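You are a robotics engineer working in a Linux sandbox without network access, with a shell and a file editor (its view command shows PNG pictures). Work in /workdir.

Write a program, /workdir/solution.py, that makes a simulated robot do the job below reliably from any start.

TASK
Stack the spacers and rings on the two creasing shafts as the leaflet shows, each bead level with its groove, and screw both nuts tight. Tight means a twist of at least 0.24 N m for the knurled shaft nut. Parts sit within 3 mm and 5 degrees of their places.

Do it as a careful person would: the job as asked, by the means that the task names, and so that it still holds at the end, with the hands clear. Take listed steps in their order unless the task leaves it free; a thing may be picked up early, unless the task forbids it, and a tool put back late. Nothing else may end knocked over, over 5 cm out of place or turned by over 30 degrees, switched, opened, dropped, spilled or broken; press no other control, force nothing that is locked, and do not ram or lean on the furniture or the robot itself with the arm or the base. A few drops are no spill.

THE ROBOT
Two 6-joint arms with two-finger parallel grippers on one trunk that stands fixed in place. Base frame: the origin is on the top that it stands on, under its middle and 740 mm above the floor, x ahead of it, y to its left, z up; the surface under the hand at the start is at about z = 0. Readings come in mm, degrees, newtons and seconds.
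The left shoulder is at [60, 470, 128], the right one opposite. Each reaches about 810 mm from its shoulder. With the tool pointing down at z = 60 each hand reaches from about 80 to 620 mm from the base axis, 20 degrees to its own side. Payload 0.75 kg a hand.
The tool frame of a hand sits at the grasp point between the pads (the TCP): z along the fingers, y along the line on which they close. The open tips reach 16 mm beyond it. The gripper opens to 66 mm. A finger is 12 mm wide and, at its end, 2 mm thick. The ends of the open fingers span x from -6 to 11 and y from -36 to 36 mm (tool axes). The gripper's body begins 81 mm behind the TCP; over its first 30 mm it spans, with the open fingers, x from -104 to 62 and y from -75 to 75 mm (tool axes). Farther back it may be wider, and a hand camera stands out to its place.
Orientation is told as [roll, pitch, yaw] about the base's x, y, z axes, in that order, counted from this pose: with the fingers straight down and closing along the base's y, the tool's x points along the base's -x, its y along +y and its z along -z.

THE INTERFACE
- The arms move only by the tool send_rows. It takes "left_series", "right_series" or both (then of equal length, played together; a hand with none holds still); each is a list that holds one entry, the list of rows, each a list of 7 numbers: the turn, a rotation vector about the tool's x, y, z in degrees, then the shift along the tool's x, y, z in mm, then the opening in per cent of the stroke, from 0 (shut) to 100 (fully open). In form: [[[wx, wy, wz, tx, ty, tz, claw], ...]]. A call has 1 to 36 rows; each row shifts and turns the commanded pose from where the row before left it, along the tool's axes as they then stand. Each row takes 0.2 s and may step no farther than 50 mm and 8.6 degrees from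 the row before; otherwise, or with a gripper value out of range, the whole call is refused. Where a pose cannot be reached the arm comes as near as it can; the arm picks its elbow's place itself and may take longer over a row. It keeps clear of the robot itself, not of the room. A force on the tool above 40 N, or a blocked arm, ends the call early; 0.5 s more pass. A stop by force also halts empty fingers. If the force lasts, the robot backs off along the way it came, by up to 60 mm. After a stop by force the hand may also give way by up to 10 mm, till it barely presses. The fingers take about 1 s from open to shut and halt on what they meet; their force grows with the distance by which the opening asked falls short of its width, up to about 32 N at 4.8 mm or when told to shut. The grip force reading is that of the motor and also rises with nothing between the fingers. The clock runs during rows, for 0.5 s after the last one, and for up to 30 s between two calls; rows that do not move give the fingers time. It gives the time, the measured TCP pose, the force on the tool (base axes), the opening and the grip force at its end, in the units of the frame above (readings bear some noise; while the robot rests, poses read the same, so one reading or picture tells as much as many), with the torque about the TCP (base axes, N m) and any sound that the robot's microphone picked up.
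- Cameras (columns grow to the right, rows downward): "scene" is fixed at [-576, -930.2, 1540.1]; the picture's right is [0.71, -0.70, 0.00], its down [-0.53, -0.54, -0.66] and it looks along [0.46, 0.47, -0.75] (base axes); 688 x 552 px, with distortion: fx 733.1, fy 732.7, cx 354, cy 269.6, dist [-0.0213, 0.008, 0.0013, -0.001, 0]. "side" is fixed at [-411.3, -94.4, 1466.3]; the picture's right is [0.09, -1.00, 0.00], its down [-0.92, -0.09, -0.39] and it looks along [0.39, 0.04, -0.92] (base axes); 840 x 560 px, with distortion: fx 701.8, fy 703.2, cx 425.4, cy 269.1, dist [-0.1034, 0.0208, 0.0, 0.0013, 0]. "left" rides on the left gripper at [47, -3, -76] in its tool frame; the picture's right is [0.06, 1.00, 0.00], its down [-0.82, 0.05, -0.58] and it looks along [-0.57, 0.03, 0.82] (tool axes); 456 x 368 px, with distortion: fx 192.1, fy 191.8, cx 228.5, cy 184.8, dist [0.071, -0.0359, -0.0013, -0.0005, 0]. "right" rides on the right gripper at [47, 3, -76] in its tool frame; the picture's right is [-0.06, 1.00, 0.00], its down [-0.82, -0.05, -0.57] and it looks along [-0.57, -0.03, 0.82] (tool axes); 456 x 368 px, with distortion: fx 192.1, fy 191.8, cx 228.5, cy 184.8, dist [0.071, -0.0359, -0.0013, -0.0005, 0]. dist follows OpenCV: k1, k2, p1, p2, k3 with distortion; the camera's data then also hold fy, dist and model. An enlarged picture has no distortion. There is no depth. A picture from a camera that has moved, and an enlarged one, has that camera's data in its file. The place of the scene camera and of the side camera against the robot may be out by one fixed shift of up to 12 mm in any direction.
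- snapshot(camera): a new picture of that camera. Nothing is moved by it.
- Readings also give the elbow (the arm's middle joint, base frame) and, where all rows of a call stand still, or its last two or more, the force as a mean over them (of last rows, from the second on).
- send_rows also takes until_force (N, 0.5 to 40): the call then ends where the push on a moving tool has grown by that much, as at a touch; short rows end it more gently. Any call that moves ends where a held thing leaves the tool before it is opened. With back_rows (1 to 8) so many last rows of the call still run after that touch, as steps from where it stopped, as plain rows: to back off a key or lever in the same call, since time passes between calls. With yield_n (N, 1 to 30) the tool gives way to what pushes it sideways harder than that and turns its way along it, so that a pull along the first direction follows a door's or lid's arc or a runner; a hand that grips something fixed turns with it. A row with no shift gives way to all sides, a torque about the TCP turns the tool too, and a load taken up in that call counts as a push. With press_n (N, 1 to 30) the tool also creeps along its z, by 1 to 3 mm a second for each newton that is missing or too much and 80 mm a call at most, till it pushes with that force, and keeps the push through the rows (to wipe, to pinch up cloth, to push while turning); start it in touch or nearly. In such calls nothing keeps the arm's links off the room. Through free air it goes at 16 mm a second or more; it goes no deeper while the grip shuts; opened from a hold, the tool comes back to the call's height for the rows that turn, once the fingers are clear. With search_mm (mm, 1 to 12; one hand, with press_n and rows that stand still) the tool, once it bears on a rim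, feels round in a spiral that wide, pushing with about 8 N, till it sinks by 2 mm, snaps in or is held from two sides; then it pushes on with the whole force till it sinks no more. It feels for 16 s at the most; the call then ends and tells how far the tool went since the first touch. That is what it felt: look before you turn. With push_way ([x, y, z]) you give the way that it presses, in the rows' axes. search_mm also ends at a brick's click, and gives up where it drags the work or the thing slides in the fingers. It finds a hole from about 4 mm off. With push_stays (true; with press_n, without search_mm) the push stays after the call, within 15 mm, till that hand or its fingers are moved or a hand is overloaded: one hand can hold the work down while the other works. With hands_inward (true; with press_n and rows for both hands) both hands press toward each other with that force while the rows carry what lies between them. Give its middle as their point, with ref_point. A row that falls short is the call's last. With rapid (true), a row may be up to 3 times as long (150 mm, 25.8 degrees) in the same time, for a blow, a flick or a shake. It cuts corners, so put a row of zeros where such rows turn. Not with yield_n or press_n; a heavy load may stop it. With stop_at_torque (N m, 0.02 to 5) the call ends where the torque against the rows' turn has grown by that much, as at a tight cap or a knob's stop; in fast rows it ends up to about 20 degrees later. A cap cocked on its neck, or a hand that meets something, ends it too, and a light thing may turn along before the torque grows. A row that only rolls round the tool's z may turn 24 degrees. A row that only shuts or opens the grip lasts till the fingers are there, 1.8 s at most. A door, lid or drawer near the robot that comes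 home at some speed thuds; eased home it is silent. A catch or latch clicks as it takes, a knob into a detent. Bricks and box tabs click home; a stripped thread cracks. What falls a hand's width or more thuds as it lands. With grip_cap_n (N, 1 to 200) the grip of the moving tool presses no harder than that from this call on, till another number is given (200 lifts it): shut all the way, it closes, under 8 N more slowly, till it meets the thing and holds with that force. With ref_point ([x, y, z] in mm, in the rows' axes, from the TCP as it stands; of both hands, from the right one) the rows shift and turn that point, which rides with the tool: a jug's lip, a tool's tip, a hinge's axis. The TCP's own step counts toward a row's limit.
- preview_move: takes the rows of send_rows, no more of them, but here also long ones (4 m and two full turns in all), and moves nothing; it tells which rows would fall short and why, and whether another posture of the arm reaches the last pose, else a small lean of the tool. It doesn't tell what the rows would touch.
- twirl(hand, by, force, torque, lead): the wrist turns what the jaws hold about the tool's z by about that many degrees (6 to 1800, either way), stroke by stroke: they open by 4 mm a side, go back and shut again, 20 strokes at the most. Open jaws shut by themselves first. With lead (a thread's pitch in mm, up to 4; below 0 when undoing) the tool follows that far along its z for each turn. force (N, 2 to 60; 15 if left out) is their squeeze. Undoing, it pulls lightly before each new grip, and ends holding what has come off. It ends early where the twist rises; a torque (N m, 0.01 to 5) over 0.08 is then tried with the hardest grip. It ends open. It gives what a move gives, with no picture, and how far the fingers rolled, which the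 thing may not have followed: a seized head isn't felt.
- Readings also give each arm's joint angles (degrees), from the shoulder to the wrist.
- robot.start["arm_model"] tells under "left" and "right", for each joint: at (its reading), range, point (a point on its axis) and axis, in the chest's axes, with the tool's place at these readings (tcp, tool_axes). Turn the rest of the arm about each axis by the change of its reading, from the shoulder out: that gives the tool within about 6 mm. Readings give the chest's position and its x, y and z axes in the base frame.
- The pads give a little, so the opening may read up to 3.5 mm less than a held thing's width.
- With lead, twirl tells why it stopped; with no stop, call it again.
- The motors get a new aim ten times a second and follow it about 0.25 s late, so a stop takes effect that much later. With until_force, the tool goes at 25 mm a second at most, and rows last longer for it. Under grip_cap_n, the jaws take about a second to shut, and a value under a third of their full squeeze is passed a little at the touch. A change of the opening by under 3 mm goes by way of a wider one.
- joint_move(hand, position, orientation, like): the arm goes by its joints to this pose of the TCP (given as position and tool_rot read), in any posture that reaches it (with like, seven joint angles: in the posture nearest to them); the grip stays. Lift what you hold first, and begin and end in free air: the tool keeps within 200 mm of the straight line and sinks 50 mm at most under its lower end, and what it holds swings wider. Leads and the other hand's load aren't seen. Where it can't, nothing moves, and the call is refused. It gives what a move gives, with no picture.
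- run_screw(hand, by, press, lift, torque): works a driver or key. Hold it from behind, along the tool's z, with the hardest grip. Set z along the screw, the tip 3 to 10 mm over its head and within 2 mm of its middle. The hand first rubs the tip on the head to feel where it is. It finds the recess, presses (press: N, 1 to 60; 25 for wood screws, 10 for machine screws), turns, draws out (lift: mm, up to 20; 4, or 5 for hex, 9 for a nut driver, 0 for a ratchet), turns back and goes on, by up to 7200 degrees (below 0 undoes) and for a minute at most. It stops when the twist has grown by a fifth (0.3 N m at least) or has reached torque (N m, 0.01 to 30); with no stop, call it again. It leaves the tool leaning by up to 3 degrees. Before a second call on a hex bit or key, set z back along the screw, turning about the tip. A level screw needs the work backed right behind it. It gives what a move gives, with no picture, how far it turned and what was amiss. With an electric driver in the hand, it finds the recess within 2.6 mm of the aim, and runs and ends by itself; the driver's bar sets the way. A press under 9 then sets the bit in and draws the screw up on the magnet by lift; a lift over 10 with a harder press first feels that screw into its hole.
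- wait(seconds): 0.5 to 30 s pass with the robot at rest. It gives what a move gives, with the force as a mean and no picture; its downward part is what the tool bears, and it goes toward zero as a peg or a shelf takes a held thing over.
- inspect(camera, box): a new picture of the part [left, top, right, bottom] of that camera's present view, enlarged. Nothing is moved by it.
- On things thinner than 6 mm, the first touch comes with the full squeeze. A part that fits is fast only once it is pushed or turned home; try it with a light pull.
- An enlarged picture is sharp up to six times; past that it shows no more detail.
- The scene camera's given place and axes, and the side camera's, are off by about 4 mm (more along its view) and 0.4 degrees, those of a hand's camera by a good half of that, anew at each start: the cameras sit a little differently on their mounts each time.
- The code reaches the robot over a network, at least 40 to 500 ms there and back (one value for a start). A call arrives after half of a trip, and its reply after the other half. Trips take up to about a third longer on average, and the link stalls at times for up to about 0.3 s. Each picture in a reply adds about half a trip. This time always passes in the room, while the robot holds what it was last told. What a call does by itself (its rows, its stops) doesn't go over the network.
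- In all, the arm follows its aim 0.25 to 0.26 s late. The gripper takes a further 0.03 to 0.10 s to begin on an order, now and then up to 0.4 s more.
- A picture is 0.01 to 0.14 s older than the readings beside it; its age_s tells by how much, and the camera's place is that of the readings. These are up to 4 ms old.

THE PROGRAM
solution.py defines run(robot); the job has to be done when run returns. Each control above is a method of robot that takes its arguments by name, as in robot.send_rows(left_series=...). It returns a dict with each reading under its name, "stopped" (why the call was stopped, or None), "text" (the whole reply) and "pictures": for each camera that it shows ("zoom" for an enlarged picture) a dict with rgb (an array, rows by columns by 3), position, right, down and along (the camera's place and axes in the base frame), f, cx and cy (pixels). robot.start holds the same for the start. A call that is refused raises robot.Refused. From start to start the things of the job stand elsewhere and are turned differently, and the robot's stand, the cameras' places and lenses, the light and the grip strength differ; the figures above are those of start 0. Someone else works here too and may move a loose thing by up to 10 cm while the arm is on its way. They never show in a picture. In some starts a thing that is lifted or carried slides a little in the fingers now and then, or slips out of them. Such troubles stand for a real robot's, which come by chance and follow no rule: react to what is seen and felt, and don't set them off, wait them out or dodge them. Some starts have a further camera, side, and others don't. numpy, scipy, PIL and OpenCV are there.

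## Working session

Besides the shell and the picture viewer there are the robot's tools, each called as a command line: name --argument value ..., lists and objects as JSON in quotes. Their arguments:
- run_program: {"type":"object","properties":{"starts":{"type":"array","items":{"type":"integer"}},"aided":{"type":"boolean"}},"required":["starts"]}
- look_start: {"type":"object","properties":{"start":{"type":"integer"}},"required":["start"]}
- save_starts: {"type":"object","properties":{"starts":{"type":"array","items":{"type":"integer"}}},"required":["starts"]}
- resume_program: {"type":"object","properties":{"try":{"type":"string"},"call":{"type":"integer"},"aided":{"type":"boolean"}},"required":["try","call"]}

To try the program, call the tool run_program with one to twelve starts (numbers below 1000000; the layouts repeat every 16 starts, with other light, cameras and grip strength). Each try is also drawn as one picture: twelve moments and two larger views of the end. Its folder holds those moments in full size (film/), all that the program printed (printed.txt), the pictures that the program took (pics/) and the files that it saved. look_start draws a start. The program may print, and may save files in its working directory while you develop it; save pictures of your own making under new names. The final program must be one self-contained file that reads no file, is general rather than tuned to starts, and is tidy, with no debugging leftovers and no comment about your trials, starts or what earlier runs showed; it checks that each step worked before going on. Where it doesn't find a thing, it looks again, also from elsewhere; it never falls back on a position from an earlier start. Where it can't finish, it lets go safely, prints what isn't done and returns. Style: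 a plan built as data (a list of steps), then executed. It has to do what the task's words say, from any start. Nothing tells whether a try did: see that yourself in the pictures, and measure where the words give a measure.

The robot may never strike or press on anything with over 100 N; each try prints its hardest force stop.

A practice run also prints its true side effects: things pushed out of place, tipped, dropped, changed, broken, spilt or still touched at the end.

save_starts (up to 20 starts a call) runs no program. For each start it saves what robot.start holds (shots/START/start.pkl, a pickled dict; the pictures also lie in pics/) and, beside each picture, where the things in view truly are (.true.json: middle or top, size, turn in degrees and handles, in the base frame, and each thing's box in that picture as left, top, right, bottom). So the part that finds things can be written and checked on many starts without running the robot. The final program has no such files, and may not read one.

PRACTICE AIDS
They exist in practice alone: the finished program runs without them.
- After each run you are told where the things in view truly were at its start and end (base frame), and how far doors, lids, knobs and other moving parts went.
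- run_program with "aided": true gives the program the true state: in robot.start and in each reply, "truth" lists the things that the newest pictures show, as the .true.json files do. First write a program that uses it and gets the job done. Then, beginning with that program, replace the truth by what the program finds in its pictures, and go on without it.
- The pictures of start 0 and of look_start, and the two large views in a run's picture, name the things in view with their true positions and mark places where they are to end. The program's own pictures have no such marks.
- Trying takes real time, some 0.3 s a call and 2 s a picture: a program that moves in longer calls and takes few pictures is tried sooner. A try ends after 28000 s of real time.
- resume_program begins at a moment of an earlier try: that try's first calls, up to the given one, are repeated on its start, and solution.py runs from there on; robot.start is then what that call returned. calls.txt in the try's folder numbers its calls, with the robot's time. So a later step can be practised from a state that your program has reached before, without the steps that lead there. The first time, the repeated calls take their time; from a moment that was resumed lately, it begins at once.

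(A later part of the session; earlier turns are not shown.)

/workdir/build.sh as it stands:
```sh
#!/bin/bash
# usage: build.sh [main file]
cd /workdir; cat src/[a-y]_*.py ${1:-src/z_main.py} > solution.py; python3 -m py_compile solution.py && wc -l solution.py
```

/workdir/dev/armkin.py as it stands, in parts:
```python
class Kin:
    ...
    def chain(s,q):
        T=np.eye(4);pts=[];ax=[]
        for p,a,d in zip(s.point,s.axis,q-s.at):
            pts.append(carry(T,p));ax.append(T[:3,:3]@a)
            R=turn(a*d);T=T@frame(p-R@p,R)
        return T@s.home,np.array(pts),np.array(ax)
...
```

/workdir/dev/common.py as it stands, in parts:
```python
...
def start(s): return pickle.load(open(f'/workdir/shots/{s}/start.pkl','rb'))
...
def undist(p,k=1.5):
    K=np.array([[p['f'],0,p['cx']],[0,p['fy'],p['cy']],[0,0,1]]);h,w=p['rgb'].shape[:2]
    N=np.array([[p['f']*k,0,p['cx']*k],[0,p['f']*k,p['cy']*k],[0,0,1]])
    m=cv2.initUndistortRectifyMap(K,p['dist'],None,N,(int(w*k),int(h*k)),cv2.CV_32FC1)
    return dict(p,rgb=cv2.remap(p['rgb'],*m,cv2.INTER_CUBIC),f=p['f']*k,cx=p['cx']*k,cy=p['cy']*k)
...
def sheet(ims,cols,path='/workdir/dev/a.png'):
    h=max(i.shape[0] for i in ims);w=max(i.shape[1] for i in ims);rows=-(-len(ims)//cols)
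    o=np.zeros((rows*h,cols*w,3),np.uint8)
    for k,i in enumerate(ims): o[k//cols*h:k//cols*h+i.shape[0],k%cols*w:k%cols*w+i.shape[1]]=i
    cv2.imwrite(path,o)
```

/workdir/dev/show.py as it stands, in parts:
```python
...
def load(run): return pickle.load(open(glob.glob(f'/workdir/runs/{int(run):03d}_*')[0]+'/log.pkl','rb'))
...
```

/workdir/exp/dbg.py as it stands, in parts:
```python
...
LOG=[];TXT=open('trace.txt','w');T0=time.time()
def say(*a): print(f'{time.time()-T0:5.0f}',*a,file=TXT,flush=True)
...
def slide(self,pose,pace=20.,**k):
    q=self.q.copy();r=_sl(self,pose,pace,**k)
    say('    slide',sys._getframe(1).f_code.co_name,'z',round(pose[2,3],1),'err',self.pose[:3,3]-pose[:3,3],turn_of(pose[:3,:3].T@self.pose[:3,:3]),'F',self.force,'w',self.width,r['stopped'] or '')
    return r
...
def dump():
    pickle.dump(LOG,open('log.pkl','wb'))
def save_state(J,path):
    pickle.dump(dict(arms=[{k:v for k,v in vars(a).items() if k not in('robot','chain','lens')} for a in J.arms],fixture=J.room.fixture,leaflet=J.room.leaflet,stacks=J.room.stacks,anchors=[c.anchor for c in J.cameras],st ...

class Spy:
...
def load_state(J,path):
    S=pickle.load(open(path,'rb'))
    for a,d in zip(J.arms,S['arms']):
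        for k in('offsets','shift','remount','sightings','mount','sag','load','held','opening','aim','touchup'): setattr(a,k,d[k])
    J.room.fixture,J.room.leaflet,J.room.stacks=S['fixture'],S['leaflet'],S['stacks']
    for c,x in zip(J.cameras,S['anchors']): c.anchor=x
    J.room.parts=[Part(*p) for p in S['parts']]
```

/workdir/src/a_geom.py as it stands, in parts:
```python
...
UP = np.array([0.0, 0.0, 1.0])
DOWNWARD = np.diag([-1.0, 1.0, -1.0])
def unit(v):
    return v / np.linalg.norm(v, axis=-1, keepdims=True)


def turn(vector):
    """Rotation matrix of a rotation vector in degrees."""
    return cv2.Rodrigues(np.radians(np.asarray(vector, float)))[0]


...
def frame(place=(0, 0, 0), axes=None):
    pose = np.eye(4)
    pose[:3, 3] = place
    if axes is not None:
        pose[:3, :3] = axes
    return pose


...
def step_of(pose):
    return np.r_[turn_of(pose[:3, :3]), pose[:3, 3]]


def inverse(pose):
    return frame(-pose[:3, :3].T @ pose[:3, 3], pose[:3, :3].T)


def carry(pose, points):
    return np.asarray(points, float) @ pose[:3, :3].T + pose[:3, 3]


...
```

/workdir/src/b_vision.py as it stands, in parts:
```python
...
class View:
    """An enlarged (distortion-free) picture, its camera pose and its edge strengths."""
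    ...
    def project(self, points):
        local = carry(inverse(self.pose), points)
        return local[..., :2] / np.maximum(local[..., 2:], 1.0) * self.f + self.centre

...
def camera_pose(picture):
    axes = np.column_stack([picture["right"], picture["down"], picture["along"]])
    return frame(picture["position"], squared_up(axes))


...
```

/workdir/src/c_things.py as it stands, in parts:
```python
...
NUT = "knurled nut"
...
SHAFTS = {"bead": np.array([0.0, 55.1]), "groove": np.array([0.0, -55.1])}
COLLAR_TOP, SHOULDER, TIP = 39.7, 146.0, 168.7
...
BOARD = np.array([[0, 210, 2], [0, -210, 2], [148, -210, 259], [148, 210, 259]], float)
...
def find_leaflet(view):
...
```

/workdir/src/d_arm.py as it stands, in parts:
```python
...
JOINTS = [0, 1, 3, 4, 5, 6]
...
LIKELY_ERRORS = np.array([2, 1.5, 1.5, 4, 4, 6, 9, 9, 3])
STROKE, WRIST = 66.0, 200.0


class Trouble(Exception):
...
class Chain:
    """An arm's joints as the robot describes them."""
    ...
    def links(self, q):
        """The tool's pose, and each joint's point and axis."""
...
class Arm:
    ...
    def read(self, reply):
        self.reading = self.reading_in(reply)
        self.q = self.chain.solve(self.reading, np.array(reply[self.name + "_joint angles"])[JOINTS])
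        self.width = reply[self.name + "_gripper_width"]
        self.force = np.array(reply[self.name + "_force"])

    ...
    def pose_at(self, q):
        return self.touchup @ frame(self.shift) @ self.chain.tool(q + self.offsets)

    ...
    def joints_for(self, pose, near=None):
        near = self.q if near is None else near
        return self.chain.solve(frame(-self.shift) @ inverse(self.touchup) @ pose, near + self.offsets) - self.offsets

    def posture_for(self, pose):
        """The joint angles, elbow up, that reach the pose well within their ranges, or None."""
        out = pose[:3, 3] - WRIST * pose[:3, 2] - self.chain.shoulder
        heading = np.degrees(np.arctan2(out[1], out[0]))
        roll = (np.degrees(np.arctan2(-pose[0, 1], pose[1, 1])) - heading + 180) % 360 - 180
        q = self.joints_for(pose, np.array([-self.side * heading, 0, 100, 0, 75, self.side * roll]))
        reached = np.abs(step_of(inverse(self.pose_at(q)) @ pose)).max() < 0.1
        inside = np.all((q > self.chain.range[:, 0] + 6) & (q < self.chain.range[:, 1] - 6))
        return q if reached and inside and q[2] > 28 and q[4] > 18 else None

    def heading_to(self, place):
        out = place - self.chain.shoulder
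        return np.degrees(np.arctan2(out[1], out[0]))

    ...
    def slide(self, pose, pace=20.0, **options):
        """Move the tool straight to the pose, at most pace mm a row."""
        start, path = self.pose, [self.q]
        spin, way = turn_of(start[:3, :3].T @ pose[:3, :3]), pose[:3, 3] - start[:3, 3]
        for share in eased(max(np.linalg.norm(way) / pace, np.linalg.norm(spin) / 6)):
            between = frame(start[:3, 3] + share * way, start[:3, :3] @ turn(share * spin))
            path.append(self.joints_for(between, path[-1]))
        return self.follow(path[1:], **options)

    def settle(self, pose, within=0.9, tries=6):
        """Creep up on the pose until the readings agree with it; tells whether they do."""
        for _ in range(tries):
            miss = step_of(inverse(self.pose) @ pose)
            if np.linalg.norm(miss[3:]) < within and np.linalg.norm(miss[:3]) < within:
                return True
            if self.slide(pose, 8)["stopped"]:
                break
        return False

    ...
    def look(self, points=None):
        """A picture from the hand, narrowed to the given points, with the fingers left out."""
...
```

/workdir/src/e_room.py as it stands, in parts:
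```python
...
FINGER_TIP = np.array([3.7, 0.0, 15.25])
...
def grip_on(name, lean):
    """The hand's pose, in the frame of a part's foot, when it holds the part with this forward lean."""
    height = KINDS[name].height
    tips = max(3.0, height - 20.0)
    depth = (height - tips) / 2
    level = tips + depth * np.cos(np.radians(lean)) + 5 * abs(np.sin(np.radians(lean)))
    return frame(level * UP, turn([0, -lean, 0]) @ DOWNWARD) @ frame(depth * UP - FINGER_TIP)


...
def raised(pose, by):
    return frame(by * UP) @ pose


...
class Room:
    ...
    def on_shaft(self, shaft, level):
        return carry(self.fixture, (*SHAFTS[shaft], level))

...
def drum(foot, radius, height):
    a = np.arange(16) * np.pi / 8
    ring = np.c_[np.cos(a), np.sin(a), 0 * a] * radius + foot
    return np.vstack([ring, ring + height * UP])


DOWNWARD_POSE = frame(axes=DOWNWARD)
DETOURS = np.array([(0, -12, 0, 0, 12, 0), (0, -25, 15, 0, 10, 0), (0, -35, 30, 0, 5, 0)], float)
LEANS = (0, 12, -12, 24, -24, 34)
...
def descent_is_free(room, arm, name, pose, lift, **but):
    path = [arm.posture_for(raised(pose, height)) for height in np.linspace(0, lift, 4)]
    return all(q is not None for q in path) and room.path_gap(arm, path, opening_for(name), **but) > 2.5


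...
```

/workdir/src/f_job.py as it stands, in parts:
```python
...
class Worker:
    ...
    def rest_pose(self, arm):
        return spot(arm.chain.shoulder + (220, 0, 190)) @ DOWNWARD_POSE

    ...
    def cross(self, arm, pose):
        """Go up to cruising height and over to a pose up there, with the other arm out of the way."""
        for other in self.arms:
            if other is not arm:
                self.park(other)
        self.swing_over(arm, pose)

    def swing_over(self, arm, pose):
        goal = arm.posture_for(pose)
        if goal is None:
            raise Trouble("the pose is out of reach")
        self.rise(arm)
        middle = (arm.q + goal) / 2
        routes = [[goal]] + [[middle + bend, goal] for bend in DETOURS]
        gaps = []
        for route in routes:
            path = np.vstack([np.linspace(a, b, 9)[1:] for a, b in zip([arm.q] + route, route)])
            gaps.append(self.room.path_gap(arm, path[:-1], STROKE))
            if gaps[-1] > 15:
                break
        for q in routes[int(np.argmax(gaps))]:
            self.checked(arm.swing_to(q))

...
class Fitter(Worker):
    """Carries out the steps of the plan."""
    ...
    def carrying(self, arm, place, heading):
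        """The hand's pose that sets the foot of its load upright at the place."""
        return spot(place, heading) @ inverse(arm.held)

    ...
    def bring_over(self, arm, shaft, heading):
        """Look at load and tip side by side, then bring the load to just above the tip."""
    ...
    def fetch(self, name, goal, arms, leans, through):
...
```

View /workdir/dev/a.png

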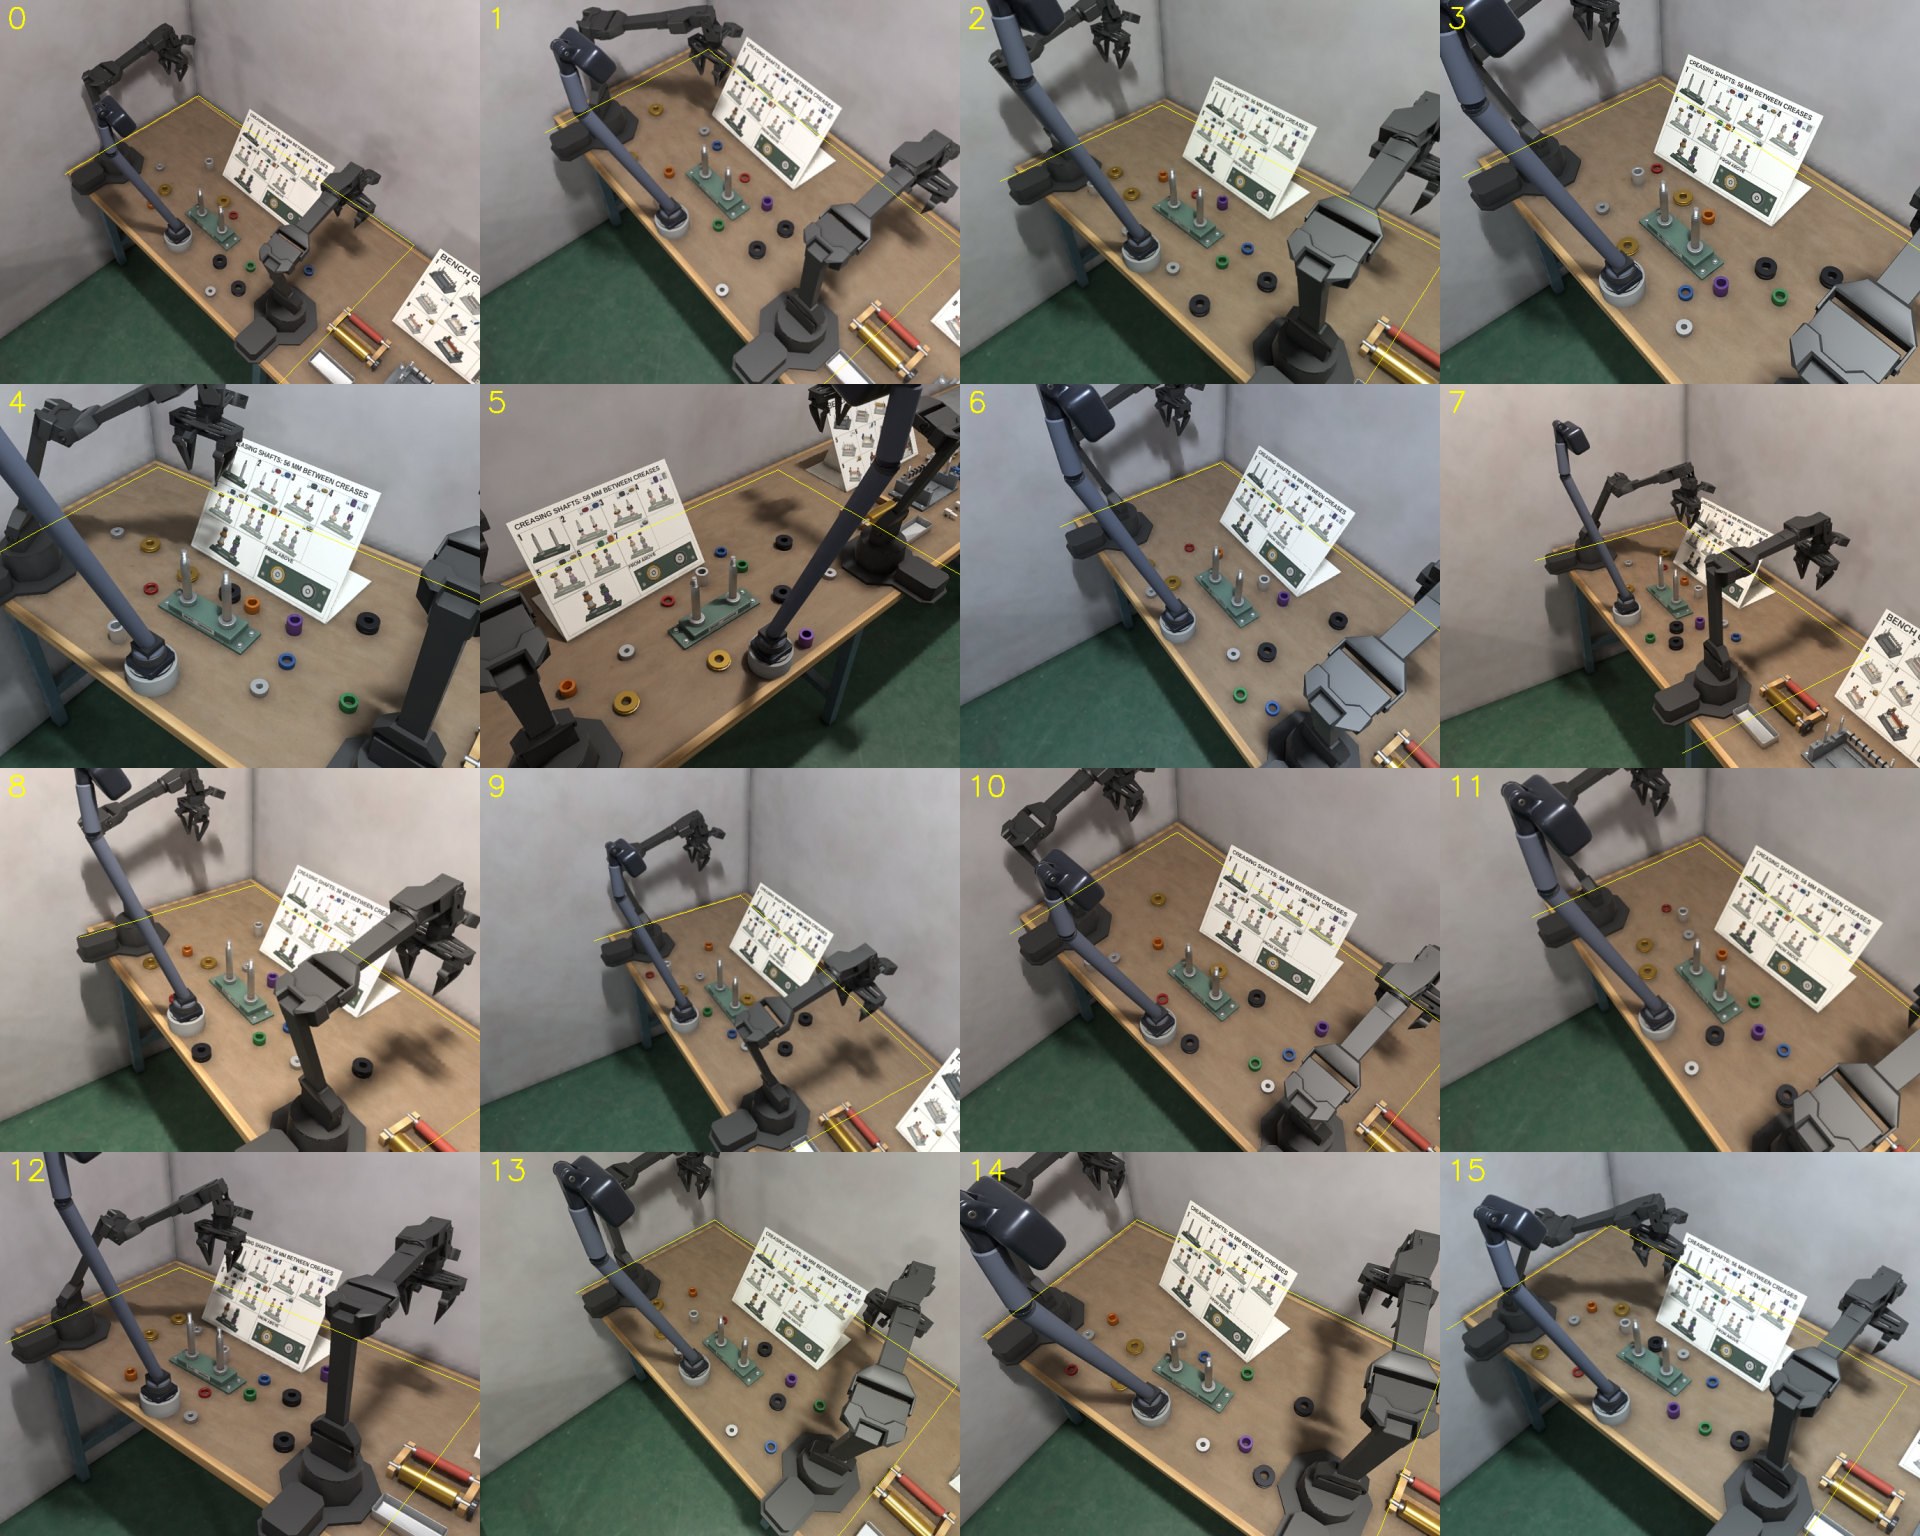

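```bash
cd /workdir; ls runs/011_start0/pics | grep png | sed -n 44,56p | tr '\n' ' '; sed -n 95,135p runs/011_start0/calls.txt | tr '\n' ';'
```

```text
113_zoom.png 128_zoom.png 131_zoom.png 132_zoom.png 135_zoom.png 149_zoom.png 150_zoom.png 157_zoom.png 158_zoom.png 159_zoom.png 161_zoom.png 162_zoom.png 163_zoom.png 95 142.1 s send_rows;96 143.2 s send_rows;97 144.0 s send_rows;98 144.7 s send_rows;99 145.5 s send_rows;100 146.6 s send_rows;101 147.8 s send_rows;102 148.6 s send_rows;103 149.3 s send_rows;104 150.4 s send_rows;105 152.2 s send_rows;106 152.3 s inspect;107 154.9 s send_rows;108 156.7 s send_rows;109 156.8 s inspect;110 157.0 s inspect;111 158.9 s send_rows;112 159.0 s inspect;113 160.6 s send_rows;114 162.2 s send_rows;115 163.8 s send_rows;116 164.5 s send_rows;117 165.3 s send_rows;118 166.7 s send_rows;119 168.6 s send_rows;120 170.3 s send_rows;121 172.1 s send_rows;122 173.1 s send_rows;123 175.0 s send_rows;124 176.8 s send_rows;125 176.8 s inspect;126 177.2 s inspect;127 181.4 s send_rows;128 183.6 s send_rows;129 184.3 s send_rows;130 185.2 s send_rows;131 187.2 s send_rows;132 187.3 s inspect;133 190.5 s inspect;134 193.5 s inspect;135 196.5 s inspect;
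```

```bash
cd /workdir; cp solution.py /tmp/sol_e4.py; cat > solution.py <<'E'
def run(robot):
    print(robot.start['text'])
E
```

```text
(no output)
```

resume_program --try "011_start0" --call 128

```text
start 0: the program ran to its end; ended at 184 s after 0 calls; force stops 0; side effects: none; picture: runs/012_start0/film.png
truly, at the start (base frame, mm): blue spacer middle [239.0, -414.0, 7.0], turned -42.0 degrees; brass bead ring middle [114.0, 226.0, 7.0], turned -54.0 degrees; silver spacer middle [322.0, 197.0, 21.0], turned 168.0 degrees; brass bead ring middle [240.0, 21.0, 7.0], turned -63.0 degrees; orange spacer middle [29.0, 199.0, 12.0], turned -139.0 degrees; red spacer middle [220.0, -53.0, 5.0], turned -33.0 degrees; black groove ring middle [42.0, -174.0, 11.0], turned -138.0 degrees; purple spacer middle [142.0, -342.0, 17.0], turned 64.0 degrees; black groove ring middle [16.0, -295.0, 11.0], turned -41.0 degrees; green spacer middle [105.0, -263.0, 10.0], turned -148.0 degrees; knurled shaft nut middle [175.0, 335.0, 8.0], turned 127.0 degrees; knurled shaft nut middle [-59.0, -239.0, 8.0], turned -94.0 degrees; rubber feed roller middle [202.0, -685.0, 24.0], turned 180.0 degrees; roller rest middle [165.0, -685.0, 14.0], turned -90.0 degrees; brass glue roller middle [130.0, -691.0, 25.0], turned 180.0 degrees
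truly, at the end (base frame, mm): blue spacer middle [130.0, 20.0, 47.0], turned 22.0 degrees; brass bead ring middle [114.0, 226.0, 7.0], turned -54.0 degrees; silver spacer middle [322.0, 197.0, 21.0], turned 168.0 degrees; brass bead ring middle [240.0, 21.0, 7.0], turned -63.0 degrees; orange spacer middle [29.0, 199.0, 12.0], turned -139.0 degrees; red spacer middle [130.0, -90.0, 45.0], turned -6.0 degrees; black groove ring middle [42.0, -174.0, 11.0], turned -138.0 degrees; purple spacer middle [142.0, -342.0, 17.0], turned 64.0 degrees; black groove ring middle [16.0, -295.0, 11.0], turned -41.0 degrees; green spacer middle [105.0, -263.0, 10.0], turned -148.0 degrees; knurled shaft nut middle [175.0, 335.0, 8.0], turned 127.0 degrees; knurled shaft nut middle [-59.0, -239.0, 8.0], turned -94.0 degrees; rubber feed roller middle [202.0, -685.0, 24.0], turned 180.0 degrees; roller rest middle [165.0, -685.0, 14.0], turned -90.0 degrees; brass glue roller middle [130.0, -691.0, 25.0], turned 180.0 degrees
time_s: 183.6
left_position: [234.5, 356.3, 277.0]
left_tool_rot: [1.3, 2.1, -33.9]
left_force: [-3.0, 1.2, -5.1]
left_ft_torque: [-0.22, -0.16, -0.01]
left_gripper_width: 66.0
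left_grasp_force: 0.1
left_joint angles: [34.3, -26.3, 0.0, 106.1, -1.3, 102.4, 0.0]
left_elbow: [-3.2, 515.5, 424.3]
right_position: [282.5, -473.7, 318.5]
right_tool_rot: [4.2, -0.7, 2.6]
right_force: [1.1, 0.9, 1.7]
right_ft_torque: [-0.06, 0.04, -0.02]
right_gripper_width: 48.1
right_grasp_force: 0.0
right_joint angles: [-4.8, -23.3, 0.0, 95.8, 4.5, 107.5, -6.0]
right_elbow: [-4.2, -465.6, 427.6]
left joints allow a turn about the tool's z of: [170.0, -170.0]
the left upper arm leant on something, up to 45 N
chest position: [0.1, 0.0, 127.9]
chest axes: [[1.0, 0.0, 0.0], [0.0, 1.0, 0.0], [0.0, 0.0, 1.0]]
hardest press of base, trunk or arm so far: 45 N
stops so far: 1
stopped in row 8 (left hand): the arm was blocked (upper arm on something outside); the commanded pose is now the measured one
```

```bash
cd /workdir/dev; cat > elb.py <<'E'
from common import *
ims=[]
for s,cam,nm in ((1,'scene','right'),(2,'scene','right'),(12,'scene','right'),(0,'side','left'),(7,'scene','right'),(4,'scene','left')):
    S=start(s);p=S['pictures'][cam];im=p['rgb'][:,:,::-1].copy()
    K=np.array([[p['f'],0,p['cx']],[0,p['fy'],p['cy']],[0,0,1]]);P=inverse(camera_pose(p))
    def pr(X): return cv2.projectPoints(carry(P,X),np.zeros(3),np.zeros(3),K,np.array(p['dist']))[0][:,0]
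    ch=Chain(S['arm_model'][nm],np.array(S['chest position']));q=np.array(S[nm+'_joint angles'])[JOINTS]
    _,pts,ax=ch.links(q)
    lat=ax[1];link=unit(pts[2]-pts[1]);fw=np.cross(lat,link);fw*=np.sign(fw[0])
    a=np.radians(11.3);up=link*np.cos(a)-fw*np.sin(a);fw=fw*np.cos(a)+link*np.sin(a)
    X=np.array([pts[1]+up*z+fw*x+lat*y for x,y,z in [(-20,-50,320),(-20,50,320),(80,50,320),(80,-50,320),(-20,-50,320),(-20,-50,270),(-20,50,270),(-20,50,320)]])
    px=pr(X);c=px.mean(0).astype(int);k=3;r=80
    im=cv2.copyMakeBorder(im,r,r,r,r,0)[c[1]:c[1]+2*r,c[0]:c[0]+2*r];im=cv2.resize(cv2.convertScaleAbs(im,alpha=1.8),None,fx=k,fy=k,interpolation=cv2.INTER_CUBIC)
    cv2.polylines(im,[((px-c+r+.5)*k).astype(np.int32)],False,(0,255,255),1);ims.append(im);print(q,(pts[2]-pts[1]),np.linalg.norm(pts[4]-pts[2]))
sheet(ims,3)
E
python3 elb.py
```

```text
[  0.1  -2.9  82.8  -0.1 101.    0.1] [ 44.3    0.08 302.7 ] 300.02983185077716
[  0.2 -19.1  90.9  -0.2 108.9   0.1] [-41.91  -0.11 302.99] 299.9467619472463
[  0.1  -3.   83.3  -0.1 100.5   0. ] [ 43.75   0.08 302.79] 300.0157829204574
[  0.   -2.9  82.4  -0.1 101.2  -0.4] [ 44.24   0.04 302.62] 300.01041648551336
[ -0.1  -2.9  82.8   0.1 100.9  -0.2] [ 44.25  -0.08 302.71] 300.0121330879714
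[ 60.7  23.7  40.5   0.2 116.7  60.4] [  85.69 -152.7   250.82] 300.0150996210268
```

View /workdir/dev/a.png

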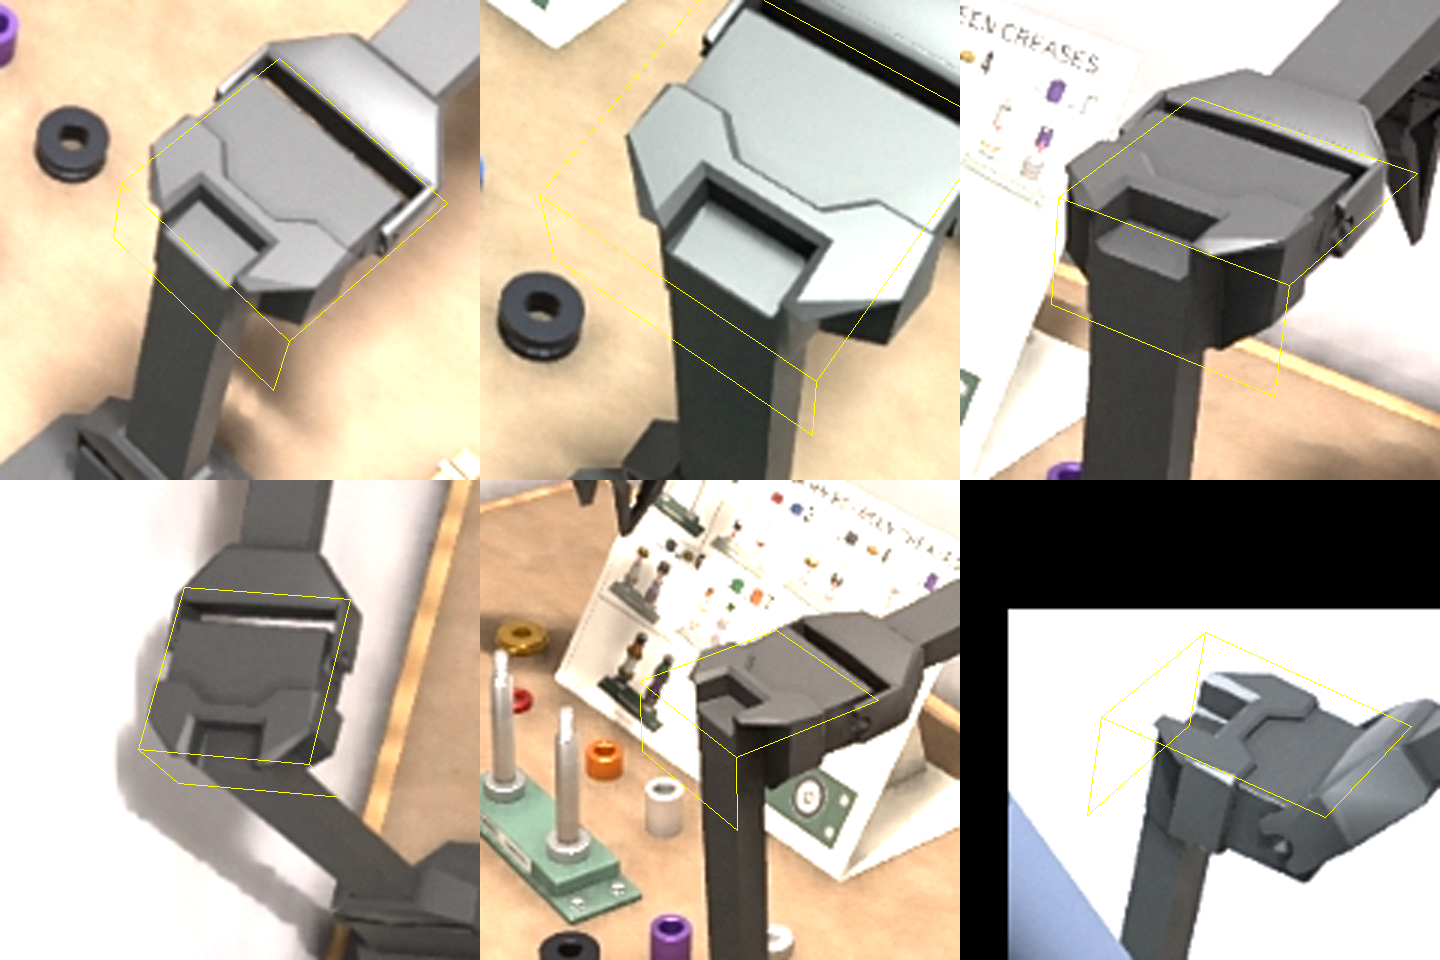

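```bash
cd /workdir
cd dev; cat > leaf.py <<'E'
from common import *
ims=[]
for s in range(16):
    S=start(s);best=None
    for cam in S['pictures']:
        if cam in('left','right'): continue
        v=View(undist(S['pictures'][cam],2));f=find_leaflet(View(undist(S['pictures'][cam],1.2)))
        px=v.project(carry(f.pose,BOARD));a=cv2.contourArea(px.astype(np.float32))
        if best is None or a*f.score>best[0]: best=(a*f.score,v,px)
    _,v,px=best
    H=cv2.getPerspectiveTransform(px.astype(np.float32),np.float32([[0,340],[480,340],[480,0],[0,0]]))
    im=cv2.warpPerspective(v.rgb[:,:,::-1],H,(480,340),flags=cv2.INTER_CUBIC);cv2.putText(im,str(s),(430,40),0,.8,(0,0,255),2);ims.append(im)
sheet(ims,4)
E
python3 leaf.py; ls ../pics | head; ls ../runs/002_start3/pics | head -20
```

```text
000_left.json
000_left.png
000_right.json
000_right.png
000_scene.json
000_scene.png
000_side.json
000_side.png
001_zoom.json
001_zoom.png
002_zoom.json
002_zoom.png
003_zoom.json
003_zoom.png
004_zoom.json
004_zoom.png
005_zoom.json
005_zoom.png
006_zoom.json
006_zoom.png
```

View /workdir/dev/a.png

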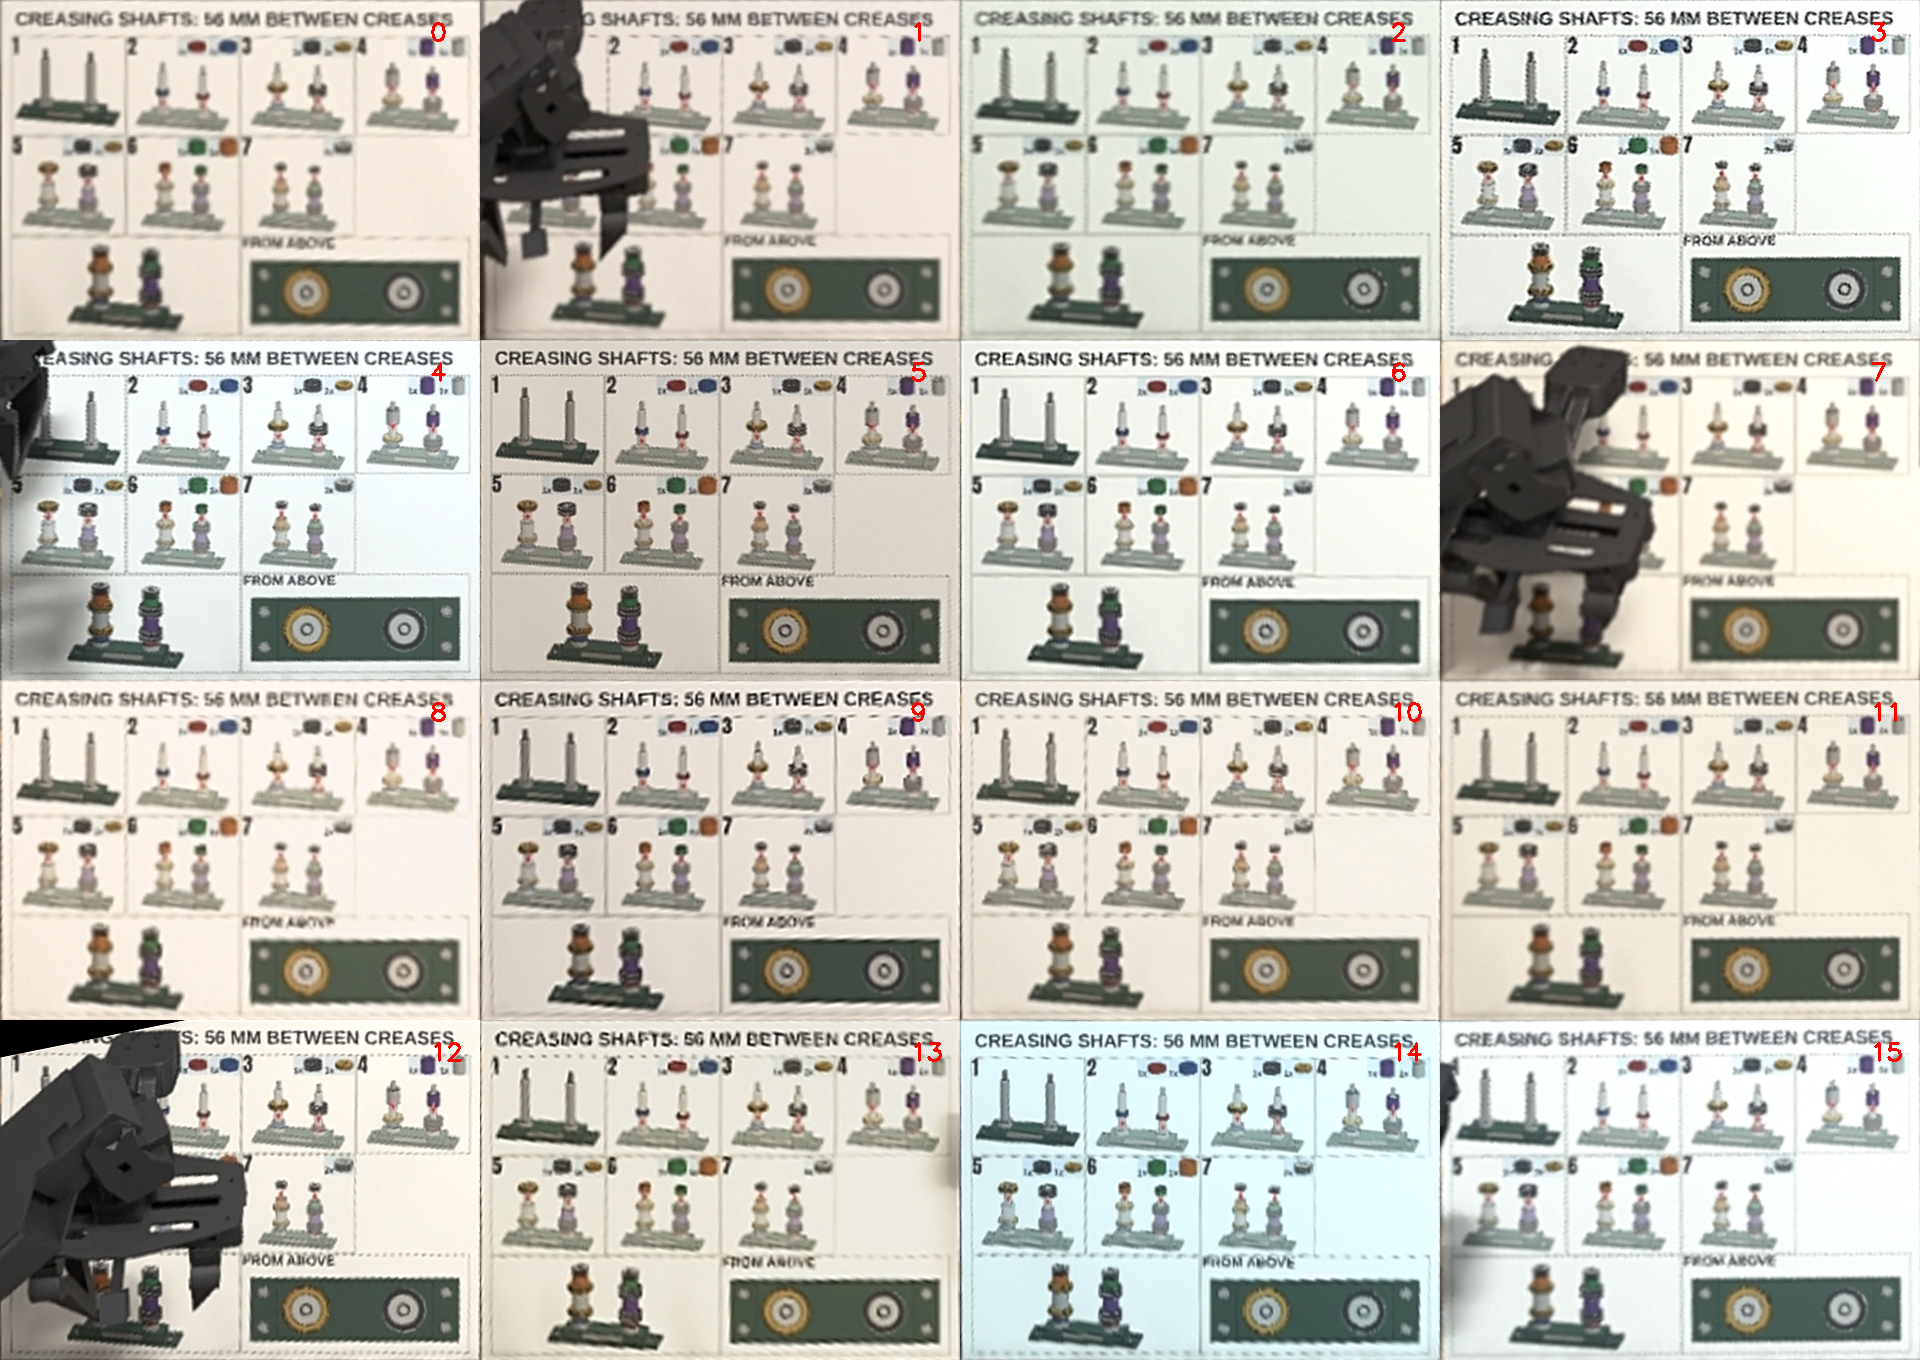

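```bash
cd /workdir; python3 - <<'E'
import re
p='src/d_arm.py';s=open(p).read()
s=s.replace('''STROKE, WRIST = 66.0, 200.0
''','''STROKE, WRIST = 66.0, 200.0
LEAN_BACK = -16.5   # with the upper arm leant back no farther, the elbow stays over the arm's base and off any wall
''')
old=s[s.index('    def posture_for'):s.index('    def heading_to')]
new='''    def tucked(self, pose, near):
        """Joint angles for the pose, with the tool leant inward about its point where the elbow needs that."""
        q = self.joints_for(pose, near)
        across = np.cross(UP, unit((pose[:3, 3] - self.chain.shoulder) * (1, 1, 0)))
        for _ in range(10):
            if q[1] > LEAN_BACK - 0.1:
                break
            pose = frame(pose[:3, 3], turn(min(1.3 * (LEAN_BACK - q[1]), 9) * across) @ pose[:3, :3])
            q = self.joints_for(pose, q)
        return q

    def posture_for(self, pose, exactly=False):
        """The joint angles, elbow up, that reach the pose well within their ranges, or None."""
        out = pose[:3, 3] - WRIST * pose[:3, 2] - self.chain.shoulder
        heading = np.degrees(np.arctan2(out[1], out[0]))
        roll = (np.degrees(np.arctan2(-pose[0, 1], pose[1, 1])) - heading + 180) % 360 - 180
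        q = self.tucked(pose, np.array([-self.side * heading, 0, 100, 0, 75, self.side * roll]))
        miss = np.abs(step_of(inverse(self.pose_at(q)) @ pose))
        reached = miss[0 if exactly else 3:].max() < 0.3 and q[1] > LEAN_BACK - 1
        inside = np.all((q > self.chain.range[:, 0] + 6) & (q < self.chain.range[:, 1] - 6))
        return q if reached and inside and q[2] > 28 and q[4] > 18 else None

'''
s=s.replace(old,new)
s=s.replace("path.append(self.joints_for(between, path[-1]))","path.append(self.tucked(between, path[-1]))")
s=s.replace('''        for _ in range(tries):
            miss = step_of''','''        pose = self.pose_at(self.tucked(pose, self.q))
        for _ in range(tries):
            miss = step_of''')
open(p,'w').write(s)
p='src/e_room.py';s=open(p).read()
s=s.replace("path = [arm.posture_for(raised(pose, height)) for height in np.linspace(0, lift, 4)]","path = [arm.posture_for(raised(pose, height), height == 0) for height in np.linspace(0, lift, 4)]")
s=s.replace("DETOURS = np.array([(0, -12, 0, 0, 12, 0), (0, -25, 15, 0, 10, 0), (0, -35, 30, 0, 5, 0)], float)","DETOURS = np.array([(0, -12, 0, 0, 12, 0), (0, -25, 15, 0, 10, 0), (0, -35, 30, 0, 5, 0), (0, 0, -15, 0, 15, 0)], float)")
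s=s.replace('''    return frame(level * UP, turn([0, -lean, 0]) @ DOWNWARD) @ frame(depth * UP - FINGER_TIP)''','''    tip = FINGER_TIP * (0.15, 1, 1) if name == NUT and lean == 0 else FINGER_TIP   # a nut turns about the tool's axis
    return frame(level * UP, turn([0, -lean, 0]) @ DOWNWARD) @ frame(depth * UP - tip)''')
open(p,'w').write(s)
p='src/f_job.py';s=open(p).read()
s=s.replace("(220, 0, 190)","(285, 0, 190)")
s=s.replace("routes = [[goal]] + [[middle + bend, goal] for bend in DETOURS]","routes = [[goal]] + [[np.maximum(middle + bend, LOWEST), goal] for bend in DETOURS]")
open(p,'w').write(s)
p='src/e_room.py';s=open(p).read()
s=s.replace("LEANS = ","LOWEST = np.array([-180, LEAN_BACK, 25, -180, -180, -180])\nLEANS = ")
open(p,'w').write(s)
E
cat dev/tplan.py; cd dev; time python3 tplan.py 2>&1 | tail -40
```

```text
from common import *
fx=pickle.load(open('fx.pkl','rb'))
class Fake:
    def __init__(s,k): s.start=start(k)
ORDER=[("blue spacer","bead"),("red spacer","groove"),("brass bead ring","bead"),("black groove ring","groove"),("silver spacer","bead"),("purple spacer","groove"),("brass bead ring","bead"),("black groove ring","groove"),("orange spacer","bead"),("green spacer","groove"),(NUT,"bead"),(NUT,"groove")]
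for s in range(16):
    rb=Fake(s);arms=[Arm(rb,h) for h in('left','right')];room=Room(arms)
    room.fixture=frame((130,-35,0)) if s%16 in(0,13,14) else frame((180,15,0))
    room.leaflet=room.fixture@inverse(fx[s,'scene'][0])@fx[s,'scene'][2]
    room.parts=[Part(t['name'].replace('shaft ',''),frame((*t['centre'][:2],0)),1) for t in truth(s) if t['name'].replace('shaft ','') in KINDS]
    out=[];t0=time.time()
    for name,shaft in ORDER:
        goal=room.on_shaft(shaft,max(room.stack_top(shaft),110));own=arms[0] if shaft=='bead' else arms[1]
        o=[(plan_transfer(room,p,goal,[own] if name==NUT else arms,(0,) if name==NUT else LEANS,shaft),p) for p in room.parts if p.name==name]
        ok=[x for x in o if x[0]]
        if not ok: out.append(name[:3]+':NONE');p=o[0][1]
        else:
            t,p=min(ok,key=lambda x:x[0].cost)
            g=room.hand_gaps([spot(p.place,t.pick_heading)@grip_on(name,t.lean)],opening_for(name),without=p)[0]
            out.append(f"{name[:3]}:{t.arm.name[0]}{t.lean}/{t.pick_heading-t.arm.heading_to(p.place):.0f}/{t.put_heading-t.arm.heading_to(goal):.0f}"+(f" g{g:.0f}" if g<12 else ''))
        room.parts.remove(p);room.stacks[shaft].append(name)
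    print(s,round(time.time()-t0,1),' '.join(out))
0 6.6 blu:r24/-75/0 red:r0/-15/0 bra:l0/0/0 bla:r0/0/0 sil:l0/-30/0 pur:r-12/0/0 bra:l12/-45/0 bla:r0/-15/0 ora:l0/0/0 gre:r0/0/0 knu:NONE knu:r0/0/0
1 5.9 blu:l0/0/0 red:r12/0/0 bra:l0/0/0 bla:r0/0/0 sil:l12/30/0 pur:r0/0/0 bra:l-12/0/0 bla:r0/0/0 ora:l0/-15/0 gre:r0/90/0 knu:l0/-15/0 knu:r0/0/0
2 6.4 blu:r24/-15/0 red:l12/30/0 bra:l0/0/0 bla:r0/0/0 sil:l-12/0/0 pur:r12/0/0 bra:l-12/0/0 bla:r0/0/0 ora:l0/0/0 gre:r0/30/0 knu:l0/30/0 knu:r0/-15/0 g9
3 4.4 blu:r24/-30/0 red:l24/45/0 bra:l0/0/0 bla:r0/0/0 sil:l0/0/0 pur:r0/-30/0 bra:l12/15/0 bla:r0/0/0 ora:l12/0/0 gre:r0/0/0 knu:l0/0/0 knu:r0/0/0
4 7.3 blu:r24/-15/0 red:l12/15/0 bra:l0/0/0 bla:r24/90/0 sil:l0/30/0 pur:r12/-30/0 bra:l12/-45/0 bla:l12/0/0 g8 ora:r24/75/0 g5 gre:r-12/0/-30 knu:l0/0/0 knu:r0/0/0
5 6.7 blu:r24/0/0 red:l12/60/0 bra:l0/0/0 bla:r0/0/0 sil:r24/15/0 pur:r12/-60/0 bra:l-12/0/0 bla:r0/30/0 ora:l-12/0/0 gre:r0/0/0 knu:l0/0/0 knu:NONE
6 3.8 blu:r24/-150/0 red:l12/0/0 bra:l0/0/0 bla:r0/0/0 sil:l24/0/0 pur:r12/-30/0 bra:l0/-45/0 bla:r0/0/0 ora:l0/0/0 gre:r0/0/0 knu:l0/-15/0 knu:r0/0/0
7 4.0 blu:r24/-15/0 red:l12/0/0 bra:l0/0/0 bla:r0/0/0 sil:l24/0/0 pur:r0/0/0 bra:l0/-60/0 bla:r0/15/0 ora:l0/15/0 gre:r0/30/0 knu:NONE knu:r0/0/0
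8 6.5 blu:r24/-15/0 red:l12/30/0 bra:l0/0/0 bla:r0/0/0 sil:l0/-90/0 pur:r24/0/0 bra:l-12/0/0 bla:r0/30/0 ora:l0/0/0 gre:r0/30/0 knu:l0/-45/0 knu:r0/0/0
9 6.5 blu:r24/-15/0 red:l12/-75/0 bra:l0/0/0 bla:r0/0/0 sil:l-12/0/0 pur:r0/0/0 bra:r24/90/0 bla:r0/-30/0 ora:l0/-15/0 gre:r0/60/0 g5 knu:l0/30/0 knu:r0/0/0
10 7.5 blu:r24/-45/0 red:l12/-15/0 bra:l0/0/0 bla:r0/-15/0 sil:l-12/0/0 pur:r0/-15/0 bra:l24/-75/0 bla:r12/-15/0 ora:l0/0/0 gre:r0/0/0 knu:l0/0/0 knu:NONE
11 4.5 blu:r24/-15/0 red:l12/0/0 bra:l0/0/0 bla:r0/-75/0 sil:l0/0/0 pur:r0/0/0 bra:l0/0/0 bla:r-12/0/-30 ora:l0/-60/0 gre:r0/-60/0 knu:l0/0/0 knu:r0/15/0
12 4.0 blu:r24/30/0 red:r0/-120/0 g9 bra:l0/0/0 bla:r0/0/0 sil:l24/-75/0 pur:r12/75/0 bra:l0/-30/0 bla:r-12/0/-15 ora:l0/-30/0 gre:r0/-30/0 knu:l0/90/0 knu:r0/-30/0 g10
13 5.0 blu:r24/-150/0 red:l24/0/0 bra:l0/0/0 bla:r0/-15/0 sil:l0/0/0 pur:r0/0/0 bra:l-12/0/-45 bla:r0/0/0 ora:l0/0/0 gre:r0/0/0 knu:l0/30/0 g10 knu:r0/0/0
14 4.1 blu:r12/-60/0 red:l24/-45/0 bra:l0/0/0 bla:r0/0/0 sil:l0/-30/0 pur:r0/0/0 bra:l0/-45/0 bla:r-12/0/0 ora:l0/0/0 gre:r0/0/0 knu:NONE knu:r0/0/0
15 5.3 blu:r24/0/0 red:l12/0/0 bra:l0/0/0 bla:r-12/0/-30 sil:l0/0/0 pur:r0/0/0 bra:l-12/0/0 bla:l24/-90/0 g5 ora:l0/0/0 gre:r0/0/0 knu:NONE knu:r0/-15/0 g12
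real	1m29.341s
user	1m21.801s
sys	0m4.901s
```

```bash
cd /workdir; cat >> exp/dbg.py <<'E'
def resumed(robot,path):
    global JOB
    S=pickle.load(open(path,'rb'));sp=Spy(robot);now=robot.start;sp.start=S['start']
    J=JOB=Fitter(sp);load_state(J,path)
    for a in J.arms: a.read(now)
    return J
def brief(r):
    return ' | '.join(l for l in r['text'].split('\n') if not any(l.startswith(k) for k in('left_','right_','chest','time_s','left joints','right joints')))
def nuts(J,arm,p):
    v=arm.look(drum(p,40,40));LOG.append(dict(who='parts',jpg=cv2.imencode('.png',v.rgb)[1],f=v.f,centre=v.centre,pose=v.pose.copy(),hidden=np.packbits(v.hidden),found=[]))
    return len(LOG)-1,[{k:x for k,x in t.items() if k not in('name','box','size')} for t in J.robot.truth or [] if 'nut' in t['name'] and np.linalg.norm(np.array(t['centre'])-p)<60]
E
cat > exp/e5.py <<'E'
def run(robot):
    J=resumed(robot,'/workdir/runs/011_start3/state.pkl')
    try:
        print(brief(robot.start))
        for arm,shaft in zip(J.arms,SHAFTS):
            goal=J.room.on_shaft(shaft,SHOULDER)
            t=J.fetch(NUT,goal,[arm],(0,),shaft);say(step_of(arm.held))
            J.bring_over(arm,shaft,t.put_heading);say(step_of(arm.held))
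            at=lambda l:J.carrying(arm,J.room.on_shaft(shaft,l),t.put_heading)
            tip=J.room.on_shaft(shaft,TIP-10)
            for l in(TIP+3,TIP+1,TIP-1,TIP-3,TIP-5):
                arm.slide(at(l),4);say('foot',(arm.pose@arm.held)[:3,3]-J.room.on_shaft(shaft,0),nuts(J,arm,tip))
            for i in range(3):
                r=J.robot.twirl(hand=arm.name,by=360,force=15,lead=2);arm.read(r)
                say('twirl',r['time_s'],brief(r),arm.q,arm.force,r[arm.name+'_ft_torque'],arm.width,'foot',(arm.pose@arm.held)[:3,3]-J.room.on_shaft(shaft,0),nuts(J,arm,tip))
            break
        save_state(J,'state.pkl')
    except Exception: print(traceback.format_exc()[-300:])
    dump()
E
./build.sh "exp/dbg.py exp/e5.py"
```

```text
1396 solution.py
```

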